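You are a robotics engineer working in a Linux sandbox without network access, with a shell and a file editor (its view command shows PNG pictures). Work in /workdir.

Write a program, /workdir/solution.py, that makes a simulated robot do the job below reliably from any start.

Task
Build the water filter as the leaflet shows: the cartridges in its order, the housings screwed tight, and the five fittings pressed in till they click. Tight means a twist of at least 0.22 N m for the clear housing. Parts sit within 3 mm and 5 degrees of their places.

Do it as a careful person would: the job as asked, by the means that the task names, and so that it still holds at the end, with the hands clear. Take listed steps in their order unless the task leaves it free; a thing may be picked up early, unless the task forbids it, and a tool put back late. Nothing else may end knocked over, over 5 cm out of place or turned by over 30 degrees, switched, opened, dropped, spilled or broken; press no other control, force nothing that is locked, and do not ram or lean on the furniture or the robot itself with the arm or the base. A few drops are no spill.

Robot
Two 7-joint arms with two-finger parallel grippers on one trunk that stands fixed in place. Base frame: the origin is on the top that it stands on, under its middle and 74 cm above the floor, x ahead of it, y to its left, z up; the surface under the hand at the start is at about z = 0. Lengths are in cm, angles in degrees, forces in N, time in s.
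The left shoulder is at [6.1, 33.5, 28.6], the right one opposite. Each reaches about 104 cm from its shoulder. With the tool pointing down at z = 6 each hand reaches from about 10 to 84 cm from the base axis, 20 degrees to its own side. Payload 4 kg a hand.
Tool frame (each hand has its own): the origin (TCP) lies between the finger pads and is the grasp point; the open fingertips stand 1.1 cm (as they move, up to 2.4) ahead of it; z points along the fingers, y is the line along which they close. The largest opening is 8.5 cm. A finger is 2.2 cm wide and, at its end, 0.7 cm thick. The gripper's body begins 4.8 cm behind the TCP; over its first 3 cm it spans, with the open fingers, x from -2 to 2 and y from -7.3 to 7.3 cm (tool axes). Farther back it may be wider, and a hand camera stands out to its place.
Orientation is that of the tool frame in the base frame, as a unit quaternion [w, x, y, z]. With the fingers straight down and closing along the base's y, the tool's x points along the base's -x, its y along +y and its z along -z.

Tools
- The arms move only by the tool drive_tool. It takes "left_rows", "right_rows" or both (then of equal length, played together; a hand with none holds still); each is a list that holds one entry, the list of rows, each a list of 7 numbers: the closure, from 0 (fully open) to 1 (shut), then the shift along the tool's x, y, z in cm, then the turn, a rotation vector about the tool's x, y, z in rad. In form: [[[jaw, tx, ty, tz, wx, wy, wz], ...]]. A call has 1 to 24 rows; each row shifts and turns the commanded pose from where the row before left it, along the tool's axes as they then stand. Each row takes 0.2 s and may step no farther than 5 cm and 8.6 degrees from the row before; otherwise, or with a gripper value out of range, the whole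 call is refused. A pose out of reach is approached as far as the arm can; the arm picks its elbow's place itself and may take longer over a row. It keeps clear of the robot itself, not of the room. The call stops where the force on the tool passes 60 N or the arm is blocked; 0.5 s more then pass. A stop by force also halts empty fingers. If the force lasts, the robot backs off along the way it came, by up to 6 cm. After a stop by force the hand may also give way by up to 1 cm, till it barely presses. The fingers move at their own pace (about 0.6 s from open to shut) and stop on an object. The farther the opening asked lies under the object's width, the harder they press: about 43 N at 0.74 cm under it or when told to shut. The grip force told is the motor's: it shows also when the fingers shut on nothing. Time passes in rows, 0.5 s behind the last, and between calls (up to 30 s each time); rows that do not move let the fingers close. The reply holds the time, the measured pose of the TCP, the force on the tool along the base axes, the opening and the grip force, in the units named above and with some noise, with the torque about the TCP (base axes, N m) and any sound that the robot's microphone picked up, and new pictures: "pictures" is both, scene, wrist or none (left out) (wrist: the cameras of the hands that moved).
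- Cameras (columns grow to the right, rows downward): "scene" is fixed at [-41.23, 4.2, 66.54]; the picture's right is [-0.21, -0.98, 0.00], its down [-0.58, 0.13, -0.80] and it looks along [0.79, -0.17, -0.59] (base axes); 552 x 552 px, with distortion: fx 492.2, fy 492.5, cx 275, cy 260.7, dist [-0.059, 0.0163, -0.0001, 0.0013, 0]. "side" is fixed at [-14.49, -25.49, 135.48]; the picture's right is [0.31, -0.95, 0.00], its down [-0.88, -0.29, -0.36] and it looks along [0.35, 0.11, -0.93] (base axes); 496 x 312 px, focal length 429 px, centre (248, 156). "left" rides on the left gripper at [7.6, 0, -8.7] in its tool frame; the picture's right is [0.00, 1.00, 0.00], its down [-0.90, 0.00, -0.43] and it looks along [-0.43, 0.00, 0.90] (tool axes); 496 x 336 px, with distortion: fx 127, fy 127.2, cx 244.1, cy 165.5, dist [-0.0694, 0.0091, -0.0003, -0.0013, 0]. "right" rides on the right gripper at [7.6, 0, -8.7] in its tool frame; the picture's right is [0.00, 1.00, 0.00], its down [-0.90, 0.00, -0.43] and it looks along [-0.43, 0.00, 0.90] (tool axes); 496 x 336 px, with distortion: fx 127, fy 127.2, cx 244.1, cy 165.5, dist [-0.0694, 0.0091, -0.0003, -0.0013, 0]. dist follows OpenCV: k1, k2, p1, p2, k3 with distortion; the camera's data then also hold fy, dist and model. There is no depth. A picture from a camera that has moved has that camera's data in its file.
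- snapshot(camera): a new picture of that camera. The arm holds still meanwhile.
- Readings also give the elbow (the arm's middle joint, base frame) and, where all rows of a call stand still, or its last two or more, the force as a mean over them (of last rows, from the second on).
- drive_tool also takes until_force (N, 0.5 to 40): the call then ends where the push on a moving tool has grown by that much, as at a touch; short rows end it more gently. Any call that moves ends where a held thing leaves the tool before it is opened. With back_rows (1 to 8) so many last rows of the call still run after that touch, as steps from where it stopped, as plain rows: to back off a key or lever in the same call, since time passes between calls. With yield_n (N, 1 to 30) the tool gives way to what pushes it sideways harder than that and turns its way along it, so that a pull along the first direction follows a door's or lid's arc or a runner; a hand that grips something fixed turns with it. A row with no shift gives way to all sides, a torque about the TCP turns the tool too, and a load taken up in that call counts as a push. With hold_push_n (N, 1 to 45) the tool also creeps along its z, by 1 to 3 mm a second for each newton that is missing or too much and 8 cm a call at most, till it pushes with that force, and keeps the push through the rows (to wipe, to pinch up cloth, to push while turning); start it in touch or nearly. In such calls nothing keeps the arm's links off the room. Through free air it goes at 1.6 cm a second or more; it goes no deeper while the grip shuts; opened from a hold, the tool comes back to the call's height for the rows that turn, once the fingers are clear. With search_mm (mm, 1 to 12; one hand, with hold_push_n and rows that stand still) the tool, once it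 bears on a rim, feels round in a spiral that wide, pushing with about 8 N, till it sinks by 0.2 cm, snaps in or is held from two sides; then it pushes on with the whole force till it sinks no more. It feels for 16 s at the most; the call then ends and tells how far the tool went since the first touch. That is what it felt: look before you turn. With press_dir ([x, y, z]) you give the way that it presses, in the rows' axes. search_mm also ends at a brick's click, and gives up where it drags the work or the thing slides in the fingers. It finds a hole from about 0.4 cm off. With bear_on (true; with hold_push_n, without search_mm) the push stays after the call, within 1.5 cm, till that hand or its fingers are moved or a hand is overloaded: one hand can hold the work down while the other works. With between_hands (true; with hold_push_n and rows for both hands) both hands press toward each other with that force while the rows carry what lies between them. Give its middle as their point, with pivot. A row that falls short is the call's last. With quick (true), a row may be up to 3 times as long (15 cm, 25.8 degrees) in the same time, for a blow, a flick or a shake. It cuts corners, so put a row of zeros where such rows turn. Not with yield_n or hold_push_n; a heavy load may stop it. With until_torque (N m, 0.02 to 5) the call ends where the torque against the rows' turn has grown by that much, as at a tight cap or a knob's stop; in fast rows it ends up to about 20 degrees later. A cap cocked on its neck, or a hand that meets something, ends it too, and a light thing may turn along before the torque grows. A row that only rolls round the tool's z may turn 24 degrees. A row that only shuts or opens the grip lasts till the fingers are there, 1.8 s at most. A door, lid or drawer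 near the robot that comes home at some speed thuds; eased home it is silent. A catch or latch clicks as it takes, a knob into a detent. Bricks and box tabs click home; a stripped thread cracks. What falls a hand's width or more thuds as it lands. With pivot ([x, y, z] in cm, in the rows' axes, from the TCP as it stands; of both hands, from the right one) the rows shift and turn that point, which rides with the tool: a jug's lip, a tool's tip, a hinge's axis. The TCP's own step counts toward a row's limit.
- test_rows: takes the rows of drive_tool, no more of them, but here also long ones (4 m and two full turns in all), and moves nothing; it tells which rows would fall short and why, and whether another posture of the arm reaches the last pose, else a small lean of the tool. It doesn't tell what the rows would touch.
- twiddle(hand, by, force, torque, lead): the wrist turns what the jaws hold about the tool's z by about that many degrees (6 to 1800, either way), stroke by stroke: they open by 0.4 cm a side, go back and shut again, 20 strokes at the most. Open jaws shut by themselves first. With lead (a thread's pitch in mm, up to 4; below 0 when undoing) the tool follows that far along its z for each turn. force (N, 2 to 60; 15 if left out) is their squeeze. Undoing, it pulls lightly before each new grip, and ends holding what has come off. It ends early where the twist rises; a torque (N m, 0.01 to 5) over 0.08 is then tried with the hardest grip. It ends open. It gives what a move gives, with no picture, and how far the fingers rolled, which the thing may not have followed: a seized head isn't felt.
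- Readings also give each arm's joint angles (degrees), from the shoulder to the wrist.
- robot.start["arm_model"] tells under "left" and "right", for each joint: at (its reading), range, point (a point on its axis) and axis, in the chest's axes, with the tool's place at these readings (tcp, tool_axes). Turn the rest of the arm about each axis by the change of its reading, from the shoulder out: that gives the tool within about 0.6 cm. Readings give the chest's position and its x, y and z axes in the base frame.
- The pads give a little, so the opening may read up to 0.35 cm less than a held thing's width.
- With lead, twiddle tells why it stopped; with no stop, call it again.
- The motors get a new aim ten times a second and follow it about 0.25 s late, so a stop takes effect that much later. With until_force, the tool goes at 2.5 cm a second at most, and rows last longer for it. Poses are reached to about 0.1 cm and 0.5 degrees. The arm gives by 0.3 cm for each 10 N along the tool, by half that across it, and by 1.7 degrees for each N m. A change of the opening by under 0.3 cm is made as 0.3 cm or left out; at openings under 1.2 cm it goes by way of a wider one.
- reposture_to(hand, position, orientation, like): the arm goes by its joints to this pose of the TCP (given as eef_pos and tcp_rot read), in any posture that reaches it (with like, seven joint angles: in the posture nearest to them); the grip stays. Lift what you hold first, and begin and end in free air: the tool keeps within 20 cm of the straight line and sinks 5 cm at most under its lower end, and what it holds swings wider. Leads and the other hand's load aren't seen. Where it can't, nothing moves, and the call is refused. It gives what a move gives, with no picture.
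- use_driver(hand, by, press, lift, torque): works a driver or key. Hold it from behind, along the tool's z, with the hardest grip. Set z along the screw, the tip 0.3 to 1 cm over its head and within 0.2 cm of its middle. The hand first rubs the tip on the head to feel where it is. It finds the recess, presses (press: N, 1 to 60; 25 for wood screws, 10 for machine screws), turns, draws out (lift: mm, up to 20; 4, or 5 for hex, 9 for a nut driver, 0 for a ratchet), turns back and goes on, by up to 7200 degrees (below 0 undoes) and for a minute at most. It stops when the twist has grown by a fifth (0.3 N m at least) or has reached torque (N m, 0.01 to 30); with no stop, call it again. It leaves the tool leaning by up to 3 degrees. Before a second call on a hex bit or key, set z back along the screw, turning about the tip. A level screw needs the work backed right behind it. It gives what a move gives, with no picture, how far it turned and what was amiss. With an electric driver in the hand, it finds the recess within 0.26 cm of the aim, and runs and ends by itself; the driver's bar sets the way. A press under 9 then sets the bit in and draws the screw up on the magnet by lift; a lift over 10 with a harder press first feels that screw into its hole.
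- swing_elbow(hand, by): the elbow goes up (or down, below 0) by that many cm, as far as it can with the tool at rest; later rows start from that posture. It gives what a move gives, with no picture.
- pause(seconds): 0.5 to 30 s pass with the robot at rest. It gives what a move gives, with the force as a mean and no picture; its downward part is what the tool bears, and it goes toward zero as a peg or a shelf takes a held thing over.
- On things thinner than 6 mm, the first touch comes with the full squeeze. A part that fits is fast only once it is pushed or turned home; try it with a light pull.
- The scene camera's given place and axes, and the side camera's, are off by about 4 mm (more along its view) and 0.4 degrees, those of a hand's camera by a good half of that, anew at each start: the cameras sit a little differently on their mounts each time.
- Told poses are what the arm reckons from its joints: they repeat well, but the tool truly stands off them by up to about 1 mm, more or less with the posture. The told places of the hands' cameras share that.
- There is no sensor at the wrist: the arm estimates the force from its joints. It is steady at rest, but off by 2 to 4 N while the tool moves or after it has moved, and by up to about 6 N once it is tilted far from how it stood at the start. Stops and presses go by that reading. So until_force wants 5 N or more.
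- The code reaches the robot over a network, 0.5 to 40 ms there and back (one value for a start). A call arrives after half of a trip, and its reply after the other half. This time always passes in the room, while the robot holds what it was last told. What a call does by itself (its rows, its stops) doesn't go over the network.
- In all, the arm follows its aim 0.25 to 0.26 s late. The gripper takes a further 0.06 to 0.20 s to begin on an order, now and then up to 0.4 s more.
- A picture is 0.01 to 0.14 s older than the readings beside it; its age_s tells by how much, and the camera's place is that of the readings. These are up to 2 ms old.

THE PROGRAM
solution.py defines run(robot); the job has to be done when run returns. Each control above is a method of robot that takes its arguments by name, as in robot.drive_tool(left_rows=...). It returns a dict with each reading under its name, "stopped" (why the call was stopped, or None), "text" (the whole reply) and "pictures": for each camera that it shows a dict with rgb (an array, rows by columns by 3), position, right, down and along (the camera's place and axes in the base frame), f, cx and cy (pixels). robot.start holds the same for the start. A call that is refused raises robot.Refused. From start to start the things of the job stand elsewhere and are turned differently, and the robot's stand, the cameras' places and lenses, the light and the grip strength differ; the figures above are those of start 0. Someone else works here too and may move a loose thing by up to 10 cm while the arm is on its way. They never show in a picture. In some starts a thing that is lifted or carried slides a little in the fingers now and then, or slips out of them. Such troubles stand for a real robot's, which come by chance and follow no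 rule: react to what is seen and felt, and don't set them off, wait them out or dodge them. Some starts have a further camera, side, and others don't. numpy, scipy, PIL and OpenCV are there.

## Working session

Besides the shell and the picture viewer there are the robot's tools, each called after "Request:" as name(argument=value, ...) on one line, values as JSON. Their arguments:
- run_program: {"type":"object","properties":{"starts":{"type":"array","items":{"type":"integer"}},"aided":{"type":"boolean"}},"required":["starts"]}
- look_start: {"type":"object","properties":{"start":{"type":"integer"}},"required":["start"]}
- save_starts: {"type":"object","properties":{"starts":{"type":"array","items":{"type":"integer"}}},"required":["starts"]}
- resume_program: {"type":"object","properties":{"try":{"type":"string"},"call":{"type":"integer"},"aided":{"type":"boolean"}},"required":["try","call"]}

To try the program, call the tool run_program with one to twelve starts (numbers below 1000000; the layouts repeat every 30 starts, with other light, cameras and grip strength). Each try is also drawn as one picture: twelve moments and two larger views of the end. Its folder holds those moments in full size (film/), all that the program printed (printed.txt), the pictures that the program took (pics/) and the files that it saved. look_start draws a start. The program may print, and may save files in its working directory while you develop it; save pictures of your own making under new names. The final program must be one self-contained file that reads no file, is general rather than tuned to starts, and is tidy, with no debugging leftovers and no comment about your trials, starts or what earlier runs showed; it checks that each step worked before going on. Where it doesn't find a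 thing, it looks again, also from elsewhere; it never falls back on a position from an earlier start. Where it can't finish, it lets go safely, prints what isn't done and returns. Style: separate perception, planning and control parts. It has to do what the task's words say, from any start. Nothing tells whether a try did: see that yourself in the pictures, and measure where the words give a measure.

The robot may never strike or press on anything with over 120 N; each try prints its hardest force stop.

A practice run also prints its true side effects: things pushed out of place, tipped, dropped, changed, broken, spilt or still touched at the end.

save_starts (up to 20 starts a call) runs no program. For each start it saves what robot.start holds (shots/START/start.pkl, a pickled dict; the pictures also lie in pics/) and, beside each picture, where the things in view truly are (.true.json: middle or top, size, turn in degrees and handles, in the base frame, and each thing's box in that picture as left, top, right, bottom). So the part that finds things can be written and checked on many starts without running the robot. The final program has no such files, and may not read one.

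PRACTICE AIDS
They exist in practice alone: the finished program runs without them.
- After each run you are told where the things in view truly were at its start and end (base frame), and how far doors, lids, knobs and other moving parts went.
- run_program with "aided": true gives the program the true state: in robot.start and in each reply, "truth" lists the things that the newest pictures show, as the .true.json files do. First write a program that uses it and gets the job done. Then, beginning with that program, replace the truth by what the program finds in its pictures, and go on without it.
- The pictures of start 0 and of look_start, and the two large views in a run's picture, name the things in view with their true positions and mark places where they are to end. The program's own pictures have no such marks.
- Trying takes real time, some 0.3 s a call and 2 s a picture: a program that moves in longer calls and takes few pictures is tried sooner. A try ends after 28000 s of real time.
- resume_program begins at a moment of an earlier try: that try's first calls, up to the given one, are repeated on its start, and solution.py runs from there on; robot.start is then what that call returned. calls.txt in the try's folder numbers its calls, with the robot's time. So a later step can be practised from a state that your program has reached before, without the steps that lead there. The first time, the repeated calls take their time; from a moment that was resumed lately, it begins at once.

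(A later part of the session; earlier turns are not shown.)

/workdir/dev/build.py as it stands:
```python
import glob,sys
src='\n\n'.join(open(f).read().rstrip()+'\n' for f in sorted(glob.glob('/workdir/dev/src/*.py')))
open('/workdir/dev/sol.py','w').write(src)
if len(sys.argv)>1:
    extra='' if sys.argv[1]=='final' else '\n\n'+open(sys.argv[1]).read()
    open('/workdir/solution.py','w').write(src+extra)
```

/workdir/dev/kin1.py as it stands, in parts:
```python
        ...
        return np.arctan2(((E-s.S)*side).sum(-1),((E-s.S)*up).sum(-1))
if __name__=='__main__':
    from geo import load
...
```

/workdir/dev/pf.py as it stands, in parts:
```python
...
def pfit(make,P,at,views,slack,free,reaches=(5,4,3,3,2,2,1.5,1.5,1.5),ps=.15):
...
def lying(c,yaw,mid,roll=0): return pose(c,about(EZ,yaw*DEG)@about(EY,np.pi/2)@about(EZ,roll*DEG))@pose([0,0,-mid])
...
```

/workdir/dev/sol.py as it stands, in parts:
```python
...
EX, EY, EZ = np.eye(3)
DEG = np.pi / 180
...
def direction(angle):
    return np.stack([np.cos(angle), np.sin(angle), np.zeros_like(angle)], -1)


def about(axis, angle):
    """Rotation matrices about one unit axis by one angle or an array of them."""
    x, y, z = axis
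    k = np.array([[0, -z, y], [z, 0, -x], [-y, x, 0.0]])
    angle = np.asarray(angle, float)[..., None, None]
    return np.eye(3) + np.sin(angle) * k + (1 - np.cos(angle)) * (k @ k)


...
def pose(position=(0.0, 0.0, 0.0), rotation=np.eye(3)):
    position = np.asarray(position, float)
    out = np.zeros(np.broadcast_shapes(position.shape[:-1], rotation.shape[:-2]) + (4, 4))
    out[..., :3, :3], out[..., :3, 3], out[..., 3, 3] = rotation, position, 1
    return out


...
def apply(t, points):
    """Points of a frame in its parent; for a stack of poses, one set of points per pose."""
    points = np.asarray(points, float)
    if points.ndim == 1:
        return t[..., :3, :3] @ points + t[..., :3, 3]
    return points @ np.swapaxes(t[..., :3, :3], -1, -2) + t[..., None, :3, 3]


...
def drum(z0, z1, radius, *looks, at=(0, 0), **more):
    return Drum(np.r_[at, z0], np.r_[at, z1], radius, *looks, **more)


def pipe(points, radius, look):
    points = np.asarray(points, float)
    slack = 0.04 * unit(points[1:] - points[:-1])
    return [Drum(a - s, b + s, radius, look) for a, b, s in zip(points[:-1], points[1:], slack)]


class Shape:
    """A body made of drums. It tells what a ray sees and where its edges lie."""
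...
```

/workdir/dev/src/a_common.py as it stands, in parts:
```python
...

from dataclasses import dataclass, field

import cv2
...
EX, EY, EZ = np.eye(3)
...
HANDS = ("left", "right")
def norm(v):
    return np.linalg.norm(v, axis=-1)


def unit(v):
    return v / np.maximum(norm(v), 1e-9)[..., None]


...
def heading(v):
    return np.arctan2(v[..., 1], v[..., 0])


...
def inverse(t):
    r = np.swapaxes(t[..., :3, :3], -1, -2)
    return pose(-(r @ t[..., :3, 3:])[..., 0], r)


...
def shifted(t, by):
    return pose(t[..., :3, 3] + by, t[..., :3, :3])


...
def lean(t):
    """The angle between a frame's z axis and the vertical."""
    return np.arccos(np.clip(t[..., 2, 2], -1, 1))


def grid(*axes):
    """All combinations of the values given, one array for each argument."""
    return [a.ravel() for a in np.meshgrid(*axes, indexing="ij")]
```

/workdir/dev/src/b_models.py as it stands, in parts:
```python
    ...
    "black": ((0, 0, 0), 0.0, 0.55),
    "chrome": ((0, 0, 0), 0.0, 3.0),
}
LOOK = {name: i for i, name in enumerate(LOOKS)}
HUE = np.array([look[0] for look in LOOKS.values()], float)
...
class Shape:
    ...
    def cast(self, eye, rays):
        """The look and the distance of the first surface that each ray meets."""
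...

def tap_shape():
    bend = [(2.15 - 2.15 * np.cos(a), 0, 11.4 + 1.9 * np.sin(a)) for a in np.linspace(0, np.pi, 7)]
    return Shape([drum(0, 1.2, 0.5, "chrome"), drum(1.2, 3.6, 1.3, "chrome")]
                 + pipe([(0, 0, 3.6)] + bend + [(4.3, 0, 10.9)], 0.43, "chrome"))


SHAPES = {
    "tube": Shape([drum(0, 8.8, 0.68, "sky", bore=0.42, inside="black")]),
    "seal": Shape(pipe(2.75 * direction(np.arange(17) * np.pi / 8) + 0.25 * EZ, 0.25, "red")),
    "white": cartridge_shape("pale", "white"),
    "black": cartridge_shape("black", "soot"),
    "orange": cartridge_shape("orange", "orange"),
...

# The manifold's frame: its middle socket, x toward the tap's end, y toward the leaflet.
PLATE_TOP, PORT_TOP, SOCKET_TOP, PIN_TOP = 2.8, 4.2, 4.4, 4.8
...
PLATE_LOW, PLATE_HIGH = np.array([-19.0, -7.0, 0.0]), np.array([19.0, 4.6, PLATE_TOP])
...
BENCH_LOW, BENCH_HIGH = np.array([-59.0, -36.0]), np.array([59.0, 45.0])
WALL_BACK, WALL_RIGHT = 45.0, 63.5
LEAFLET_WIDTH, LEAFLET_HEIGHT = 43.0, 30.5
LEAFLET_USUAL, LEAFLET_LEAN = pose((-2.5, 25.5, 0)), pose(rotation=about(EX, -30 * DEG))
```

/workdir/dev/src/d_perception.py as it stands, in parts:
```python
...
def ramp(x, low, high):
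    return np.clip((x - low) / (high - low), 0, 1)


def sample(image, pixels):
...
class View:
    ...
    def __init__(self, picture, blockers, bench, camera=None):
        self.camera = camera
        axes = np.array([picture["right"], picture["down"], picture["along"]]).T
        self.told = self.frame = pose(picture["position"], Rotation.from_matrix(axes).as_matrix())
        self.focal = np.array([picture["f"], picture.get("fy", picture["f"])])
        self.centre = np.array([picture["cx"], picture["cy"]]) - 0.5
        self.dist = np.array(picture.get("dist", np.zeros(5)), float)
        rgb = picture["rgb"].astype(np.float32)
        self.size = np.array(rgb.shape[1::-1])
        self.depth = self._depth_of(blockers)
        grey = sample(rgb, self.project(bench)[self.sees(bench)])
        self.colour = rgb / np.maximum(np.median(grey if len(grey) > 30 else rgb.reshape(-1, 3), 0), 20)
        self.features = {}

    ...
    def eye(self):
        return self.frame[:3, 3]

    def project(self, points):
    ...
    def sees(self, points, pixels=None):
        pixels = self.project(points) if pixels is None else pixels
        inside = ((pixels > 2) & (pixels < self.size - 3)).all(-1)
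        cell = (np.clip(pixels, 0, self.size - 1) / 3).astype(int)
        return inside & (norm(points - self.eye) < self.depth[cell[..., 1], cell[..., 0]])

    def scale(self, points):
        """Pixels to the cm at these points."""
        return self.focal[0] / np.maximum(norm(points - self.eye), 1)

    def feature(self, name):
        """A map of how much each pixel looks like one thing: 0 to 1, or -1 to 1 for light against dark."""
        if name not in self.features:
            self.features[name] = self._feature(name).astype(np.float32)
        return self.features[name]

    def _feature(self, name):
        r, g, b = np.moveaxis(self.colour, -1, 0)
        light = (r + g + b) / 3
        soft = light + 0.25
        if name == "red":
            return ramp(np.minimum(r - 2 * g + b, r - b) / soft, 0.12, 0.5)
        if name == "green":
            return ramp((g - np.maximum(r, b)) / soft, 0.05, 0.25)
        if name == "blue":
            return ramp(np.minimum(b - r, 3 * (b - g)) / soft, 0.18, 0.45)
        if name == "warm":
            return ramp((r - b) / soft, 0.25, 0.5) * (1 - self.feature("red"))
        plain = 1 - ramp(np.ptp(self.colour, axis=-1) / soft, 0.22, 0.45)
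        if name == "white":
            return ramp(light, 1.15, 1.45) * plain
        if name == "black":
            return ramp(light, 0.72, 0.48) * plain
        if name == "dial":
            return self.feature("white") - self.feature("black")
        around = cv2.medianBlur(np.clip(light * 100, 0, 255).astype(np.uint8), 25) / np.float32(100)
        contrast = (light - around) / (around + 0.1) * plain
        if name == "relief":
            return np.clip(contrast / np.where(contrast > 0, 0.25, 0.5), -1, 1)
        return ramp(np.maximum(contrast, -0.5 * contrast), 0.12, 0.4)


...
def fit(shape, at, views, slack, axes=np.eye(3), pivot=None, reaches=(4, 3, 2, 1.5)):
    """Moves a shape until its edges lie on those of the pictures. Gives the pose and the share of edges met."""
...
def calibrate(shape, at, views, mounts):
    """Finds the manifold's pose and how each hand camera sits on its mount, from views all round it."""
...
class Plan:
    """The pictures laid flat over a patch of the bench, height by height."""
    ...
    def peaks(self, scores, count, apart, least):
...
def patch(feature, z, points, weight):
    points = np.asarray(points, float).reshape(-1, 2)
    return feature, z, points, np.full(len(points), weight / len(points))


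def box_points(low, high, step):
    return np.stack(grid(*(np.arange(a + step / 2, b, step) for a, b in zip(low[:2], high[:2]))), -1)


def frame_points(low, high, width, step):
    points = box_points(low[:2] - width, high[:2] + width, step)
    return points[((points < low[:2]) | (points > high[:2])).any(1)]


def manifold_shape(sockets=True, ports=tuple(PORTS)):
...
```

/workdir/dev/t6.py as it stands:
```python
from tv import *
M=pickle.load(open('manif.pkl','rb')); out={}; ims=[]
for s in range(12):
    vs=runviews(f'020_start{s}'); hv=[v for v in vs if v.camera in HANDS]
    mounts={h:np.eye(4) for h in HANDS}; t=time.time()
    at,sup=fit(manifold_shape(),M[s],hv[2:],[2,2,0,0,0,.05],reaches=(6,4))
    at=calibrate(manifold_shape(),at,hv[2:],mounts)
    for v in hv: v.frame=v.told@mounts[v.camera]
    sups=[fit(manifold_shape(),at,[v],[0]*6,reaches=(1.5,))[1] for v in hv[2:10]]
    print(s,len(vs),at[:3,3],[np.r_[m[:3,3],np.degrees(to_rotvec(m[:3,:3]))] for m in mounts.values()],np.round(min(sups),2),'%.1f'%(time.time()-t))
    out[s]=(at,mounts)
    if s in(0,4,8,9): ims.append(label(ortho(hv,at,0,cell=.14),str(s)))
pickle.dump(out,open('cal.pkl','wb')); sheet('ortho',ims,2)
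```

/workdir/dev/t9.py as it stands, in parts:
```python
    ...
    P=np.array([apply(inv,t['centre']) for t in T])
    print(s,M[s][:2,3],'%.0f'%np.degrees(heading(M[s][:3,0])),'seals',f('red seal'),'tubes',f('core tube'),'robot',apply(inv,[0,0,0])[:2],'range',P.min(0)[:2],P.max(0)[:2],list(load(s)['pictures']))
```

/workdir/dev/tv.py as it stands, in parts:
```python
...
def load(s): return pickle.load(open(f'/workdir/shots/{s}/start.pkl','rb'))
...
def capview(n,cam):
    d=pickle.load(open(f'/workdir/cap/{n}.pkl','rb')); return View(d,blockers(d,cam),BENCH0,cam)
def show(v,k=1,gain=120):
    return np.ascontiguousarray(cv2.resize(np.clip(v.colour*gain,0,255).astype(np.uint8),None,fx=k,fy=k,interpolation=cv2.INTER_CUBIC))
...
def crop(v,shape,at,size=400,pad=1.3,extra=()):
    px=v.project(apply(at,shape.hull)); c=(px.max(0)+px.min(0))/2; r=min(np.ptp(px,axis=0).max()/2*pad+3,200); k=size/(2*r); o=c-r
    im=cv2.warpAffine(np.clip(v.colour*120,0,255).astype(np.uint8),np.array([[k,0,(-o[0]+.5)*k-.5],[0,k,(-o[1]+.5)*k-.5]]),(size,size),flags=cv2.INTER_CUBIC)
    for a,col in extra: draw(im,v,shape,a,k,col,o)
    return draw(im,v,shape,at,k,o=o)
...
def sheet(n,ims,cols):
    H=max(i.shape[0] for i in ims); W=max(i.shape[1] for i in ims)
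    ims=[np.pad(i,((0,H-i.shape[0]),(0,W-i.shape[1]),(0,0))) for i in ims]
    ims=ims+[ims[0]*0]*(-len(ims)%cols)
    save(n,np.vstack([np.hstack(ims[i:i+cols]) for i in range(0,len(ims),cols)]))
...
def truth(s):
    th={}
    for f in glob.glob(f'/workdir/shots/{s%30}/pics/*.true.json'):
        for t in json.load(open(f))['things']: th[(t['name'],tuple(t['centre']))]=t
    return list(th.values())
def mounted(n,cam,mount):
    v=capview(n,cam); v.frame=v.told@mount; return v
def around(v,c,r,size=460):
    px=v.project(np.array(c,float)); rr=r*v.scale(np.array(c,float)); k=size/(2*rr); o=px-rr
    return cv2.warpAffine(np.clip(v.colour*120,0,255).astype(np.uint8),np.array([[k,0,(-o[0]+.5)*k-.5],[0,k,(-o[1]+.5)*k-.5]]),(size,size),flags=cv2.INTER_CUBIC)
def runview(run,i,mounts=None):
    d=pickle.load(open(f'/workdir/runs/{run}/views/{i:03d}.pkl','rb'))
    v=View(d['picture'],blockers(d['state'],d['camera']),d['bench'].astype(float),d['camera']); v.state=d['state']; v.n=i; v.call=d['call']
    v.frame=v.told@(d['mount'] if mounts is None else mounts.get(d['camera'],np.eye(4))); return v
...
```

View /workdir/v/ortho.png

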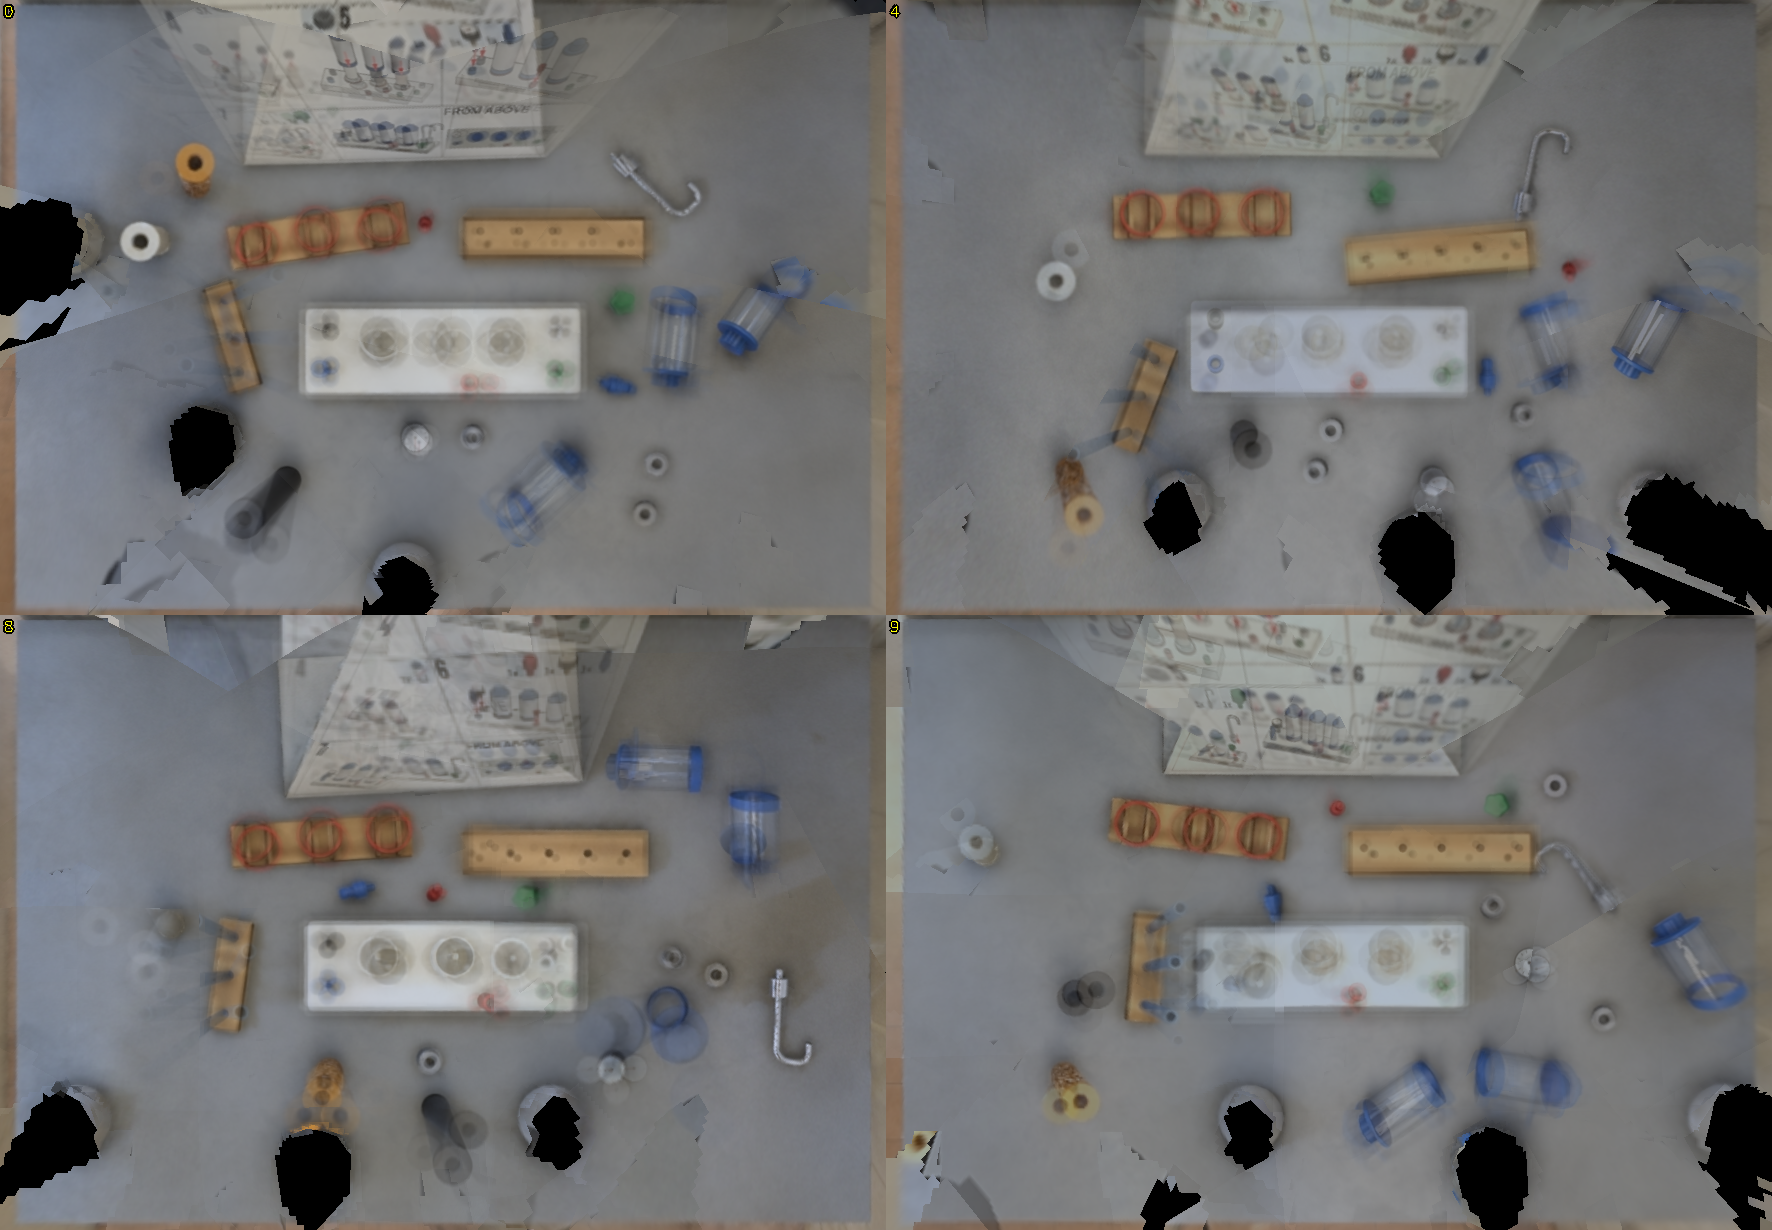

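```bash
cd /workdir/dev; sed -i 's/self.centre = np.array(\[picture\["cx"\], picture\["cy"\]\])/self.centre = np.array([picture["cx"], picture["cy"]]) - 0.5/' src/d_perception.py; python3 build.py; python3 t6.py | python3 -c "
import sys,re,numpy as np
a=np.array([[float(x) for x in m.split(',')] for l in sys.stdin for m in re.findall(r'array\(\[(.*?)\]\)',l)]); print(a.mean(0).round(2),a.std(0).round(2))"
cat > t7.py <<'E'
from pf import *
M=pickle.load(open('manif.pkl','rb'))
vs=[capview(f'r{i}','right') for i in range(6)]; mo={'right':np.eye(4)}
at=calibrate(manifold_shape(),fit(manifold_shape(),M[0],vs,[2,2,0,0,0,.05],reaches=(6,4))[0],vs,mo); MO=mo['right']; pickle.dump(MO,open('mount0r.pkl','wb'))
def tap(rb,zb,rp,z0,w,h,z1,za):
    bend=[(w/2-w/2*np.cos(a),0,z0+h*np.sin(a)) for a in np.linspace(0,np.pi,5)]
    return Shape([drum(0,za,.48,'chrome'),drum(za,zb,rb,'chrome')]+pipe([(0,0,zb)]+bend+[(w,0,z1)],rp,'chrome'))
V=[mounted(f'tap{i}','right',MO) for i in range(3)]
# initial pose by search
best=None
c=apply(at,np.array([30.5,22,1.]))
P0=dict(rb=1.15,zb=3.7,rp=.38,z0=11.6,w=4.2,h=1.7,z1=10.9,za=1.2)
sh=tap(**P0)
for roll in (90,-90):
  for dx in (-1,0,1):
   for dy in (-1,0,1):
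    for yaw in (-95,-90,-85):
        a,s=fit(sh,lying(c+[dx,dy,0],yaw,6.5,roll),V[:2],[1,1,.2,.05,.05,.1],reaches=(7,4))
        if best is None or s>best[0]: best=(s,a)
print(best[0])
sh,a=pfit(tap,P0,best[1],V,[1,1,.3,.1,.1,.1],['rb','zb','rp','z0','w','h','z1'])
print('lowest',[round(apply(a,Shape([d]).hull)[:,2].min(),2) for d in sh.drums])
sheet('parts',[crop(v,sh,a,560,1.1) for v in V],3)
E
python3 t7.py
```

```text
[ 0.02 -0.   -0.04  0.04  0.01 -0.03] [0.09 0.11 0.27 0.08 0.11 0.17]
0.28384856675840814
{'rb': 0.88, 'zb': 3.5, 'rp': 0.31, 'z0': 11.22, 'w': 4.25, 'h': 1.42, 'z1': 10.67, 'za': 1.2} pos [ 68.54 -12.41   1.96] axis [-0.01 -0.99 -0.12] x [ 0.99 -0.02  0.1 ] res 0.31
lowest [np.float64(1.34), np.float64(0.67), np.float64(0.29), np.float64(0.24), np.float64(0.24), np.float64(0.34), np.float64(0.55), np.float64(0.73)]
```

View /workdir/v/parts.png

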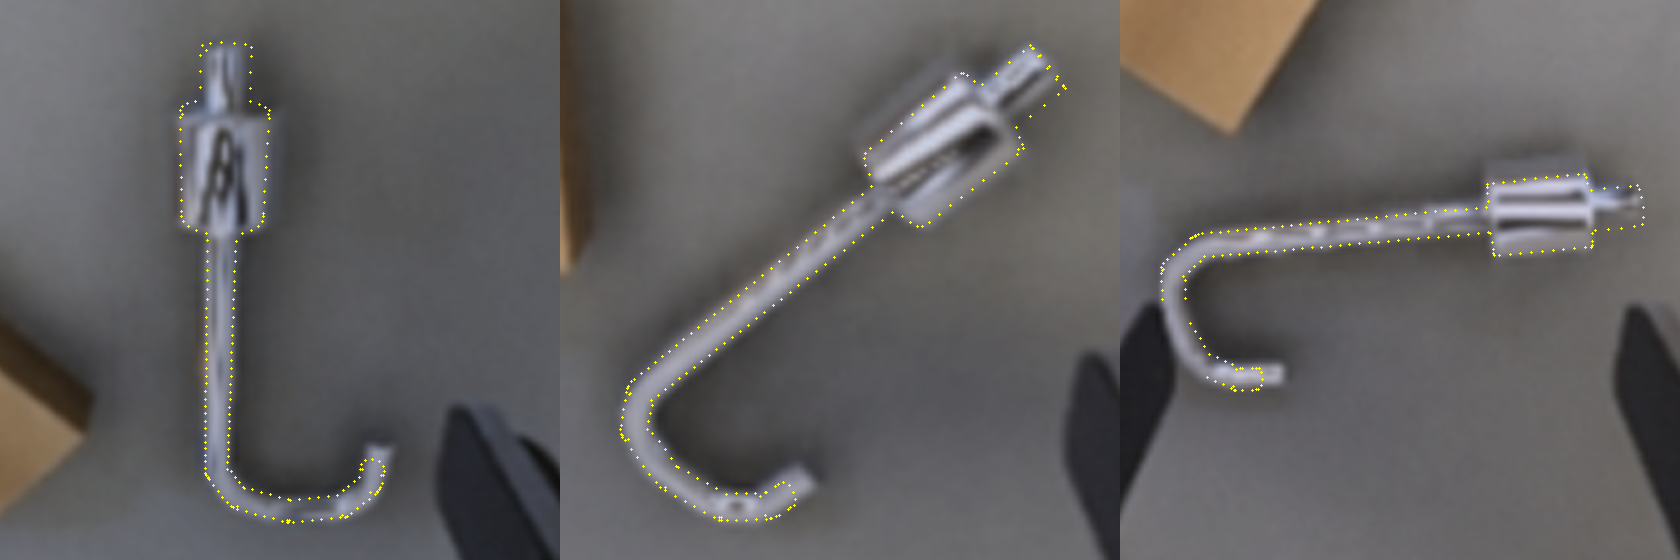

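```bash
cd /workdir/dev; python3 - <<'E'
s=open('src/b_models.py').read()
s=s.replace('''    "chrome": ((0, 0, 0), 0.0, 3.0),
''','''    "chrome": ((0, 0, 0), 0.0, 3.0),
    "steel": ((0, 0, 0), 0.9, 3.0),
''')
a=s.index('def tap_shape'); b=s.index('SHAPES = ')
s=s[:a]+'''def tap_shape():
    bend = [(2.2 - 2.2 * np.cos(a), 0, 11.5 + 1.5 * np.sin(a)) for a in np.linspace(0, np.pi, 5)]
    return Shape([drum(0, 1.2, 0.48, "chrome"), drum(1.2, 3.6, 1.1, "chrome")]
                 + pipe([(0, 0, 3.6)] + bend + [(4.4, 0, 10.4)], 0.35, "steel"))


'''+s[b:]
s=s.replace('''# The manifold's frame:''','''# The ways in which each part can rest, as its tilt and its roll about its own axis in degrees.
UPRIGHT, LYING, HEAD_DOWN = (0, 0), (90, 0), (180, 0)
RESTS = {
    "tube": [UPRIGHT, LYING], "seal": [UPRIGHT], "collar": [UPRIGHT, LYING],
    "white": [UPRIGHT, LYING], "black": [UPRIGHT, LYING], "orange": [UPRIGHT, LYING],
    "housing": [UPRIGHT, LYING, HEAD_DOWN], "plug": [UPRIGHT, LYING, HEAD_DOWN],
    "gauge": [UPRIGHT, (56, 0), LYING, HEAD_DOWN], "connector": [LYING, UPRIGHT, HEAD_DOWN],
    "knob": [UPRIGHT, (60, 0), LYING, HEAD_DOWN], "tap": [(94.5, 90), (94.5, -90)],
}


def rest_pose(kind, rest):
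    """The part resting on the bench, with its middle over the origin."""
    shape, rotation = SHAPES[kind], about(EY, rest[0] * DEG) @ about(EZ, rest[1] * DEG)
    middle = rotation @ shape.middle
    return pose((-middle[0], -middle[1], -(shape.hull @ rotation[2]).min() + 0.02 * (rest[0] % 180 > 0)), rotation)


# The manifold's frame:''')
open('src/b_models.py','w').write(s)
E
cat > t7.py <<'E'
from pf import *
MO=pickle.load(open('mount0r.pkl','rb'))
def tap(zb,rp,z0,w,h,z1):
    bend=[(w/2-w/2*np.cos(a),0,z0+h*np.sin(a)) for a in np.linspace(0,np.pi,5)]
    return Shape([drum(0,1.2,.48,'chrome'),drum(1.2,zb,1.1,'chrome')]+pipe([(0,0,zb)]+bend+[(w,0,z1)],rp,'steel'))
V=[mounted(f'tap{i}','right',MO) for i in range(3)]
a0=pose([68.54+2.2,-12.41-6.6,0],about(EZ,-np.pi/2))@rest_pose('tap',(94.5,90)); print(a0[:3,3],a0[:3,0])
a,s=fit(SHAPES['tap'],a0,V,[1,1,0,0,0,.1],reaches=(8,6,4,3,2)); print(s)
sh,a=pfit(tap,dict(zb=3.6,rp=.35,z0=11.5,w=4.4,h=1.5,z1=10.4),a,V,[1,1,.01,.01,.01,.1],['zb','rp','z0','w','h','z1'],reaches=(3,3,2,2,2,1.5,1.5))
ims=[crop(v,sh,a,420,1.1) for v in V]
ims.append(around(mounted('seal0_pre','left',np.eye(4)),[23.8,14.5,1.6],7,420))
ims.append(around(mounted('seal1_above','left',np.eye(4)),[23.8,14.5,1.6],7,420))
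ims.append(around(mounted('tube1_above','left',np.eye(4)),[12.5,7.6,1.6],9,420))
ims.append(around(mounted('tube2_above','left',np.eye(4)),[12.5,7.6,1.6],9,420))
v=mounted('leaf8','left',np.eye(4)); im=cv2.resize(show(v)[130:210,190:270],(420,420),interpolation=cv2.INTER_CUBIC); ims.append(im)
sheet('parts',ims,4)
E
python3 build.py; python3 t7.py
```

```text
[ 68.91 -12.36   1.39] [ 1.  0. -0.]
0.503084345046381
{'zb': 3.51, 'rp': 0.32, 'z0': 11.45, 'w': 4.44, 'h': 1.52, 'z1': 10.53} pos [ 68.52 -12.37   1.51] axis [ 0.   -1.   -0.09] x [1. 0. 0.] res 0.40
```

View /workdir/v/parts.png

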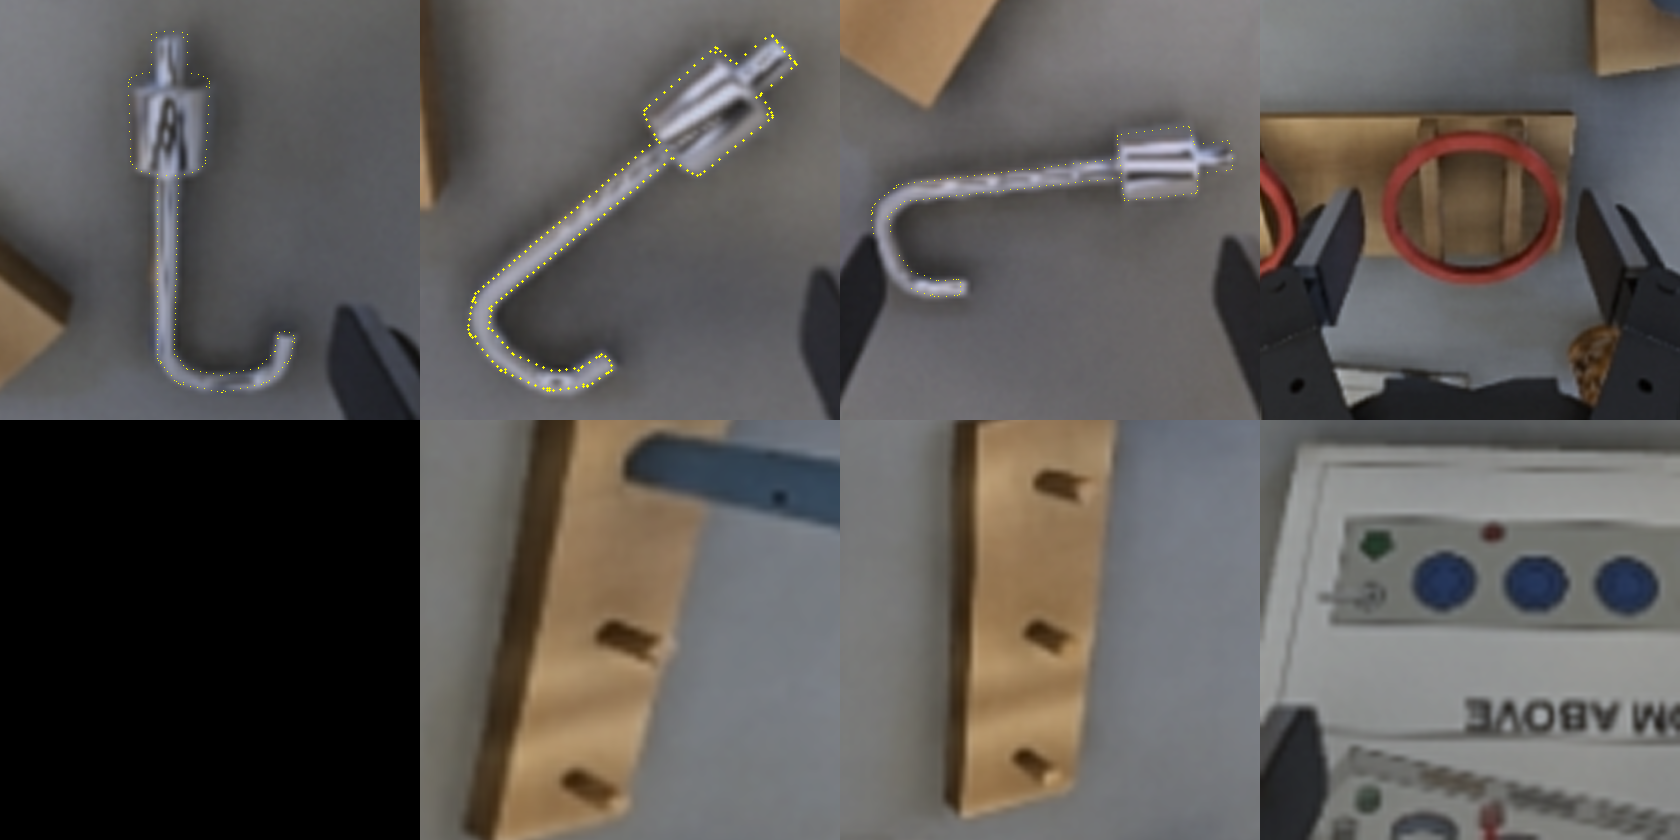

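```bash
cd /workdir/dev; python3 - <<'E'
s=open('src/b_models.py').read()
s=s.replace('''LEAFLET_WIDTH, LEAFLET_HEIGHT = 43.0, 30.5''','''RACKS = [(26.0, 5.6, 2.2), (24.6, 6.2, 1.6), (15.4, 4.2, 1.2)]
SEAL_RAILS, TUBE_SHELF, PEG_TOP = 1.6, 1.2, 3.6
LEAFLET_WIDTH, LEAFLET_HEIGHT = 42.0, 29.7''')
open('src/b_models.py','w').write(s)
s=open('src/d_perception.py').read()
s=s.replace('''        if name == "dial":
''','''        if name == "light":
            return ramp(light, 0.6, 2.2)
        if name == "plain":
            return plain
        if name == "dial":
''')
s=s.replace("self.features[name] = self._feature(name).astype(np.float32)\n        return self.features[name]","self.features[name] = np.rint(self._feature(name) * 100).astype(np.int8)\n        return self.features[name] * np.float32(0.01)")
s=s.replace('''            return np.clip(contrast / np.where(contrast > 0, 0.25, 0.5), -1, 1)
        return ramp(np.maximum(contrast, -0.5 * contrast), 0.12, 0.4)
''','''            return np.clip(contrast / np.where(contrast > 0, 0.25, 0.5), -1, 1)
        return ramp(contrast, 0.05, 0.3)
''')
s+='''

# For each part: the feature that shows it, and the looks that count for and against that feature.
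MARKS = {"tube": "blue", "seal": "red", "white": "white", "black": "black", "orange": "warm", "collar": "relief",
         "housing": "blue", "plug": "red", "gauge": "dial", "connector": "blue", "knob": "green", "tap": "shine"}
LIKENESS = {"red": "red", "green": "green", "blue": "blue", "sky": "blue", "orange": "warm", "white": "white",
            "black": "black"}


@lru_cache(None)
def part_template(kind, rest, floor):
    """What a resting part looks like from above: its marks, layer by layer, and the bare ring round it."""
    shape, at, mark = SHAPES[kind], shifted(rest_pose(kind, rest), floor * EZ), MARKS[kind]
    hull, back = apply(at, shape.hull), inverse(at)
    cells = box_points(hull.min(0) - 2, hull.max(0) + 2, 0.25)
    eye = apply(back, 900 * EZ)
    looks, depth = shape.cast(eye, unit(apply(back, np.c_[cells, np.zeros(len(cells))]) - eye))
    covered, top = looks > 0, 900 - np.minimum(depth, 900)
    sign = np.ones(len(cells))
    if mark in ("relief", "dial"):
        sign[np.isin(looks, (LOOK["black"], LOOK["dim"]))] = -1
    if kind == "collar" and rest == UPRIGHT:
        hole = norm(cells) < shape.bore[0]
        covered, top[hole], sign[hole] = covered | hole, floor + 1.0, -3
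    levels = np.array([0.5, 1.2, 2.0, 3.2, 5.0, 7.0, 9.5])
    shares = (1.0, 0.6, 0.3) if rest == UPRIGHT and kind in ("tube", "white", "black", "orange") else (1.0,)
    template = []
    for share in shares:
        layer = levels[np.abs(top[:, None] * share - 0.2 - levels).argmin(1)]
        template += [(mark, z, cells[covered & (layer == z)], sign[covered & (layer == z)]
                      / np.abs(sign[covered]).sum() / len(shares)) for z in np.unique(layer[covered])]
    if mark not in ("relief", "dial"):
        apart = cdist(cells, cells[covered]).min(1)
        z = levels[np.abs(np.median(top[covered]) - 0.2 - levels).argmin()]
        template.append(patch(mark, z, cells[(apart > 0.6) & (apart < 1.5)], -0.9))
    return template


def best_views(views, point, count):
    """The views that show a point largest."""
    merit = [view.scale(point) * view.sees(point + np.array([EX, -EX, EY, -EY, 2 * EZ])).mean() ** 2
             * abs(unit(point - view.eye)[2]) for view in views]
    return [views[i] for i in np.argsort(merit)[::-1][:count] if merit[i] > 0.3 * max(merit)]


def likeness(shape, at, views):
    """The share of the shape's picture that has the colours it should have."""
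    values = []
    inner = np.concatenate([shape.a + share * shape.length[:, None] * shape.axis for share in (0.2, 0.5, 0.8)])
    rims = shape.hull.reshape(len(shape.a), 2, 16, 3)
    middles = rims.mean(2, keepdims=True)
    rims = 0.3 * middles + 0.6 * rims + 0.1 * middles[:, ::-1]
    points = apply(at, np.concatenate([inner, rims.reshape(-1, 3)[::2]]))
    for view in views:
        seen = points[view.sees(points)]
        eye = apply(inverse(at), view.eye)
        looks = shape.cast(eye, unit(apply(inverse(at), seen) - eye))[0]
        for name, look in LOOK.items():
            if look and (looks == look).any():
                values.append(sample(view.feature(LIKENESS.get(name, "plain")), view.project(seen[looks == look])))
    return float(np.concatenate(values).mean()) if values else 0.0


def settle(kind, at, views, reaches=(4, 3, 2, 1.5), slack=1.0):
    """Fits a resting part to the pictures. Gives its pose and a score from 0 to 1."""
    shape = SHAPES[kind]
    turn = 0.3 * (abs(at[2, 2]) < 0.99)
    at, support = fit(shape, at, views, [slack, slack, 0, 0, 0, turn], reaches=reaches)
    return at, support * np.sqrt(likeness(shape, at, views))


def search(kind, plan, allowed, floors=(0.0,), tries=3):
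    """Poses at which a part may rest within the allowed cells of the plan, with their scores, best first."""
    found = []
    for rest, floor in ((rest, floor) for rest in RESTS[kind] for floor in floors):
        if floor == 0 or rest == UPRIGHT:
            size = np.ptp(SHAPES[kind].hull, axis=0).max()
            angles = np.arange(0, 360, 360 if rest[0] % 180 == 0 else 10 if size > 6 else 30) * DEG
            scores, chosen = plan.best(part_template(kind, rest, floor), angles)
            scores[~allowed] = -9
            for cell in plan.peaks(scores, tries, 2.5, max(0.12, 0.4 * scores.max())):
                at = pose(plan.points[cell] + floor * EZ, about(EZ, chosen[cell])) @ rest_pose(kind, rest)
                views = best_views(plan.views, apply(at, SHAPES[kind].middle), 4)
                if views:
                    at, score = settle(kind, at, views)
                    found.append((score, at))
    return sorted(found, key=lambda each: -each[0])


def find_racks(plan, allowed):
    """The wooden racks, largest first, as poses and sizes."""
    racks = []
    for size in np.array(RACKS):
        low, high = -size / 2, size / 2
        scores, angles = plan.best([patch("warm", 1.2, box_points(low, high, 0.4), 1),
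                                    patch("warm", 1.2, frame_points(low, high, 1.5, 0.4), -1)],
                                   np.arange(0, 180, 2) * DEG)
        scores[~allowed] = -9
        for at, taken in racks:
            scores[(np.abs(apply(inverse(at), plan.points.reshape(-1, 3))) < taken / 2 + 2).all(1).reshape(scores.shape)] = -9
        cell = np.unravel_index(scores.argmax(), scores.shape)
        if scores[cell] > 0.25:
            racks.append((pose(plan.points[cell], about(EZ, angles[cell])), size))
    return racks


def find_leaflet(views, usual):
    """The leaflet's frame, by the step in brightness at its lower edge and its sides."""
    half = LEAFLET_WIDTH / 2
    lower = np.c_[np.linspace(-half + 1, half - 1, 16), np.zeros((16, 2))]
    side = np.c_[np.full(8, half), np.zeros(8), np.linspace(1, 15, 8)]
    edge = np.concatenate([lower, side, side * [-1, 1, 1]])
    inward = np.repeat([EZ, -EX, EX], [16, 8, 8], 0)
    views = best_views(views, usual[:3, 3], 8)
    at = usual
    for reach, step, turn in ((7, 1.0, 2.5), (1.2, 0.3, 0.6)):
        x, y, yaw = grid(*[np.arange(-reach, reach + 0.01, step)] * 2, np.arange(-4, 5) * turn * DEG)
        poses = at @ pose(np.c_[x, y, 0 * x], about(EZ, yaw))
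        score = 0
        for view in views:
            inner, outer = (apply(poses @ LEAFLET_LEAN, edge + way * 0.6 * step * inward) for way in (1, -1))
            light, pixels = view.feature("light"), view.project(outer)
            rise = sample(light, view.project(inner)) - sample(light, pixels)
            score = score + (np.clip(rise, -0.2, 0.2) * view.sees(outer, pixels)).mean(1)
        at = poses[score.argmax()]
    return at, float(score.max() / len(views))
'''
s=s.replace('if name == "relief":','if name == "relief":')
open('src/d_perception.py','w').write(s)
s=open('src/a_common.py').read().replace('from dataclasses import dataclass, field','from dataclasses import dataclass\nfrom functools import lru_cache'); open('src/a_common.py','w').write(s)
E
python3 build.py; cat > t8.py <<'E'
from tv import *
import sys
CAL=pickle.load(open('cal.pkl','rb'))
NAME={'red seal':'seal','core tube':'tube','white cartridge':'white','black cartridge':'black','orange cartridge':'orange','grey collar':'collar','clear housing':'housing','pressure gauge':'gauge'}
COUNT={'seal':3,'tube':3,'collar':3,'housing':3}
def views_of(s):
    at,mo=CAL[s]; return at,[v for v in (runview(f'020_start{s}',i,mo) for i in range(21)) if v.camera in HANDS]
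if __name__=='__main__':
  for s in map(int,sys.argv[1:]):
    at,vs=views_of(s); t=time.process_time()
    leaf,sc=find_leaflet(vs,at@LEAFLET_USUAL); rel=inverse(at)@leaf
    corners=apply(at,np.c_[np.stack(grid(*zip(BENCH_LOW,BENCH_HIGH)),-1),np.zeros(4)])
    plan=Plan(vs,corners.min(0)[:2],corners.max(0)[:2],.5); P=plan.points.reshape(-1,3); L=apply(inverse(at),P)[:,:2]
    ok=((L>BENCH_LOW)&(L<BENCH_HIGH)).all(1)&~((L>PLATE_LOW[:2])&(L<PLATE_HIGH[:2])).all(1)
    K=apply(inverse(leaf),P); ok&=~((abs(K[:,0])<22)&(K[:,1]>0)); ok=ok.reshape(plan.points.shape[:2])
    racks=find_racks(plan,ok)
    print('START',s,'leaf',rel[:2,3],round(np.degrees(heading(rel[:3,0])),1),round(sc,2),'racks',[(apply(inverse(at),r[:3,3])[:2].round(1).tolist()) for r,_ in racks],'%.1f'%(time.process_time()-t))
    T=truth(s)
    for kind in SHAPES:
        f=search(kind,plan,ok,{'seal':(0,1.6),'tube':(0,1.2)}.get(kind,(0,)),COUNT.get(kind,1)+2)
        line=''; seen=[]
        for sc,a in f:
            c=apply(a,SHAPES[kind].middle)
            if any(norm(c-x)<3 for x in seen): continue
            seen.append(c); d=[norm(c-t['centre']) for t in T if NAME[t['name']]==kind]
            line+=f" {sc:.2f}"+(f"[{min(d):.1f}]" if d and min(d)<3 else str(tuple(apply(inverse(at),c)[:2].round().astype(int).tolist())).replace(' ',''))+f"/{np.degrees(lean(a)):.0f}"
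            if len(seen)>COUNT.get(kind,1): break
        print(' ',kind,line)
    print('cpu %.1f'%(time.process_time()-t))
E
python3 t8.py 0 4 9
```

```text
START 0 leaf [-6.81 25.79] 0.7 0.06 racks [[15.6, 14.6], [-17.3, 15.0], [-29.0, 1.2]] 3.8
  tube  0.51[0.0]/0 0.17(26,-6)/90 0.12(18,-15)/0 0.10(33,-5)/0
  seal  0.61[0.1]/0 0.59[0.1]/0 0.52[0.1]/0 0.03(-4,18)/0
  white  0.56[0.1]/0 0.11(-6,-13)/90
  black  0.81[0.0]/0 0.10(-24,-22)/0
  orange  0.63[0.1]/0 0.14(24,14)/90
  collar  0.78[0.0]/0 0.73[0.1]/0 0.69[0.1]/0 0.20(-25,-21)/90
  housing  0.52[0.1]/90 0.50[0.1]/90 0.49[0.1]/90 0.11(41,1)/180
  plug  0.78(-3,17)/180 0.13(-18,17)/0
  gauge  0.64[0.0]/0 0.21(-22,-19)/180
  connector  0.60(24,-6)/90 0.26(31,-5)/180
  knob  0.39(24,5)/0
  tap  0.44(30,23)/95 0.23(28,20)/95
cpu 15.6
START 4 leaf [-4.8 26.5] -1.2 0.07 racks [[-18.0, 17.4], [16.5, 12.4], [-25.4, -7.1]] 1.7
  tube  0.16(30,5)/0 0.14(22,-2)/90 0.12(31,6)/90 0.11(45,7)/0
  seal  0.44[0.1]/0 0.40[0.1]/0 0.26[0.1]/0 0.04(35,9)/0
  white  0.49[0.1]/0 0.04(15,-18)/90
  black  0.64[0.1]/0 0.15(15,-26)/0
  orange  0.55[0.1]/0 0.12(24,14)/90
  collar  0.74[0.1]/0 0.74[0.1]/0 0.66[0.1]/0 0.25(32,28)/0
  housing  0.42[0.2]/90 0.40[0.1]/90 0.32[0.2]/90 0.07(28,-17)/180
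  plug  0.65(34,11)/180 0.10(-16,16)/90
  gauge  0.50[0.1]/0 0.12(-12,-13)/180
  connector  0.32(28,4)/0 0.26(22,-4)/90
  knob  0.40(7,20)/0
  tap  0.17(12,-24)/94 0.17(15,-24)/95
cpu 9.6
START 9 leaf [-2.2 25.8] -0.6 0.08 racks [[-18.0, 17.9], [16.0, 15.0]] 1.6
  tube  0.19(-8,10)/90 0.18(49,4)/90 0.16(15,-18)/90 0.15(21,-17)/90
  seal  0.46[0.1]/0 0.41[0.1]/0 0.33[0.1]/0 0.01(2,23)/0
  white  0.59[0.1]/0 0.17(-24,37)/90
  black  0.72[0.1]/0 0.21(24,-28)/0
  orange  0.53[0.2]/0 0.24(-27,18)/90
  collar  0.76[0.1]/0 0.69[0.1]/0 0.59[0.0]/0 0.21(-34,-5)/90
  housing  0.63[0.1]/90 0.58[0.1]/90 0.41[0.1]/90 0.08(18,-15)/90
  plug  0.69(1,21)/180 0.13(-12,16)/90
  gauge  0.65[0.1]/0 0.14(-36,-5)/180
  connector  0.58(-8,8)/90 0.32(13,-15)/0
  knob  0.39(24,21)/0
  tap  0.41(34,11)/94 0.27(37,13)/95
cpu 9.5
```

```bash
cd /workdir/dev; cat > t9.py <<'E'
from t8 import *
ims=[]
for s in range(12):
    at,vs=views_of(s); T=truth(s); out=''
    for name,dz in (('core tube',1),('orange cartridge',1),('red seal',0)):
        cols=[]
        for t in T:
            if t['name']==name:
                c=np.array(t['centre'])+[0,0,dz]
                if 'seal' in name: c=c+2.75*direction(np.arange(8.))
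                else: c=c[None]+np.outer([-2,0,1.5],EZ)
                for v in best_views(vs,c[0],3): cols.append(sample(v.colour,v.project(c)))
        cols=np.concatenate(cols); out+=f' {name[-6:]} {np.median(cols,0)}'
    print(s,out)
    if s in (1,4,7,9):
        c=np.array([t['centre'] for t in T if t['name']=='core tube']).mean(0)
        ims+=[around(v,c,10,300) for v in best_views(vs,c,3)]
at,vs=views_of(4)
for c in (apply(at,np.array([30.,24,1])),apply(at,np.array([22.,-4,1]))): ims+=[around(v,c,9,300) for v in best_views(vs,c,3)]
sheet('parts',ims,6)
E
python3 t9.py
```

```text
0  e tube [0.45 0.62 0.85] tridge [0.91 0.65 0.41] d seal [1.25 0.62 0.49]
1  e tube [0.47 0.63 0.79] tridge [1.22 1.01 0.51] d seal [1.2  0.57 0.43]
2  e tube [0.48 0.69 1.  ] tridge [1.09 0.93 0.49] d seal [1.13 0.58 0.44]
3  e tube [0.51 0.68 0.86] tridge [0.96 0.71 0.44] d seal [1.1  0.58 0.44]
4  e tube [0.46 0.61 0.81] tridge [0.96 0.68 0.38] d seal [1.16 0.62 0.49]
5  e tube [0.49 0.64 0.83] tridge [0.87 0.64 0.4 ] d seal [1.18 0.56 0.44]
6  e tube [0.48 0.64 0.79] tridge [0.59 0.39 0.18] d seal [1.15 0.56 0.46]
7  e tube [0.53 0.71 0.96] tridge [1.14 0.93 0.54] d seal [1.18 0.6  0.47]
8  e tube [0.48 0.63 0.81] tridge [1.14 0.8  0.46] d seal [1.16 0.59 0.47]
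9  e tube [0.52 0.73 1.04] tridge [1.03 0.77 0.53] d seal [1.13 0.58 0.46]
10  e tube [0.5  0.68 0.9 ] tridge [1.   0.82 0.56] d seal [1.32 0.62 0.5 ]
11  e tube [0.48 0.67 0.9 ] tridge [1.26 0.91 0.53] d seal [1.16 0.59 0.46]
```

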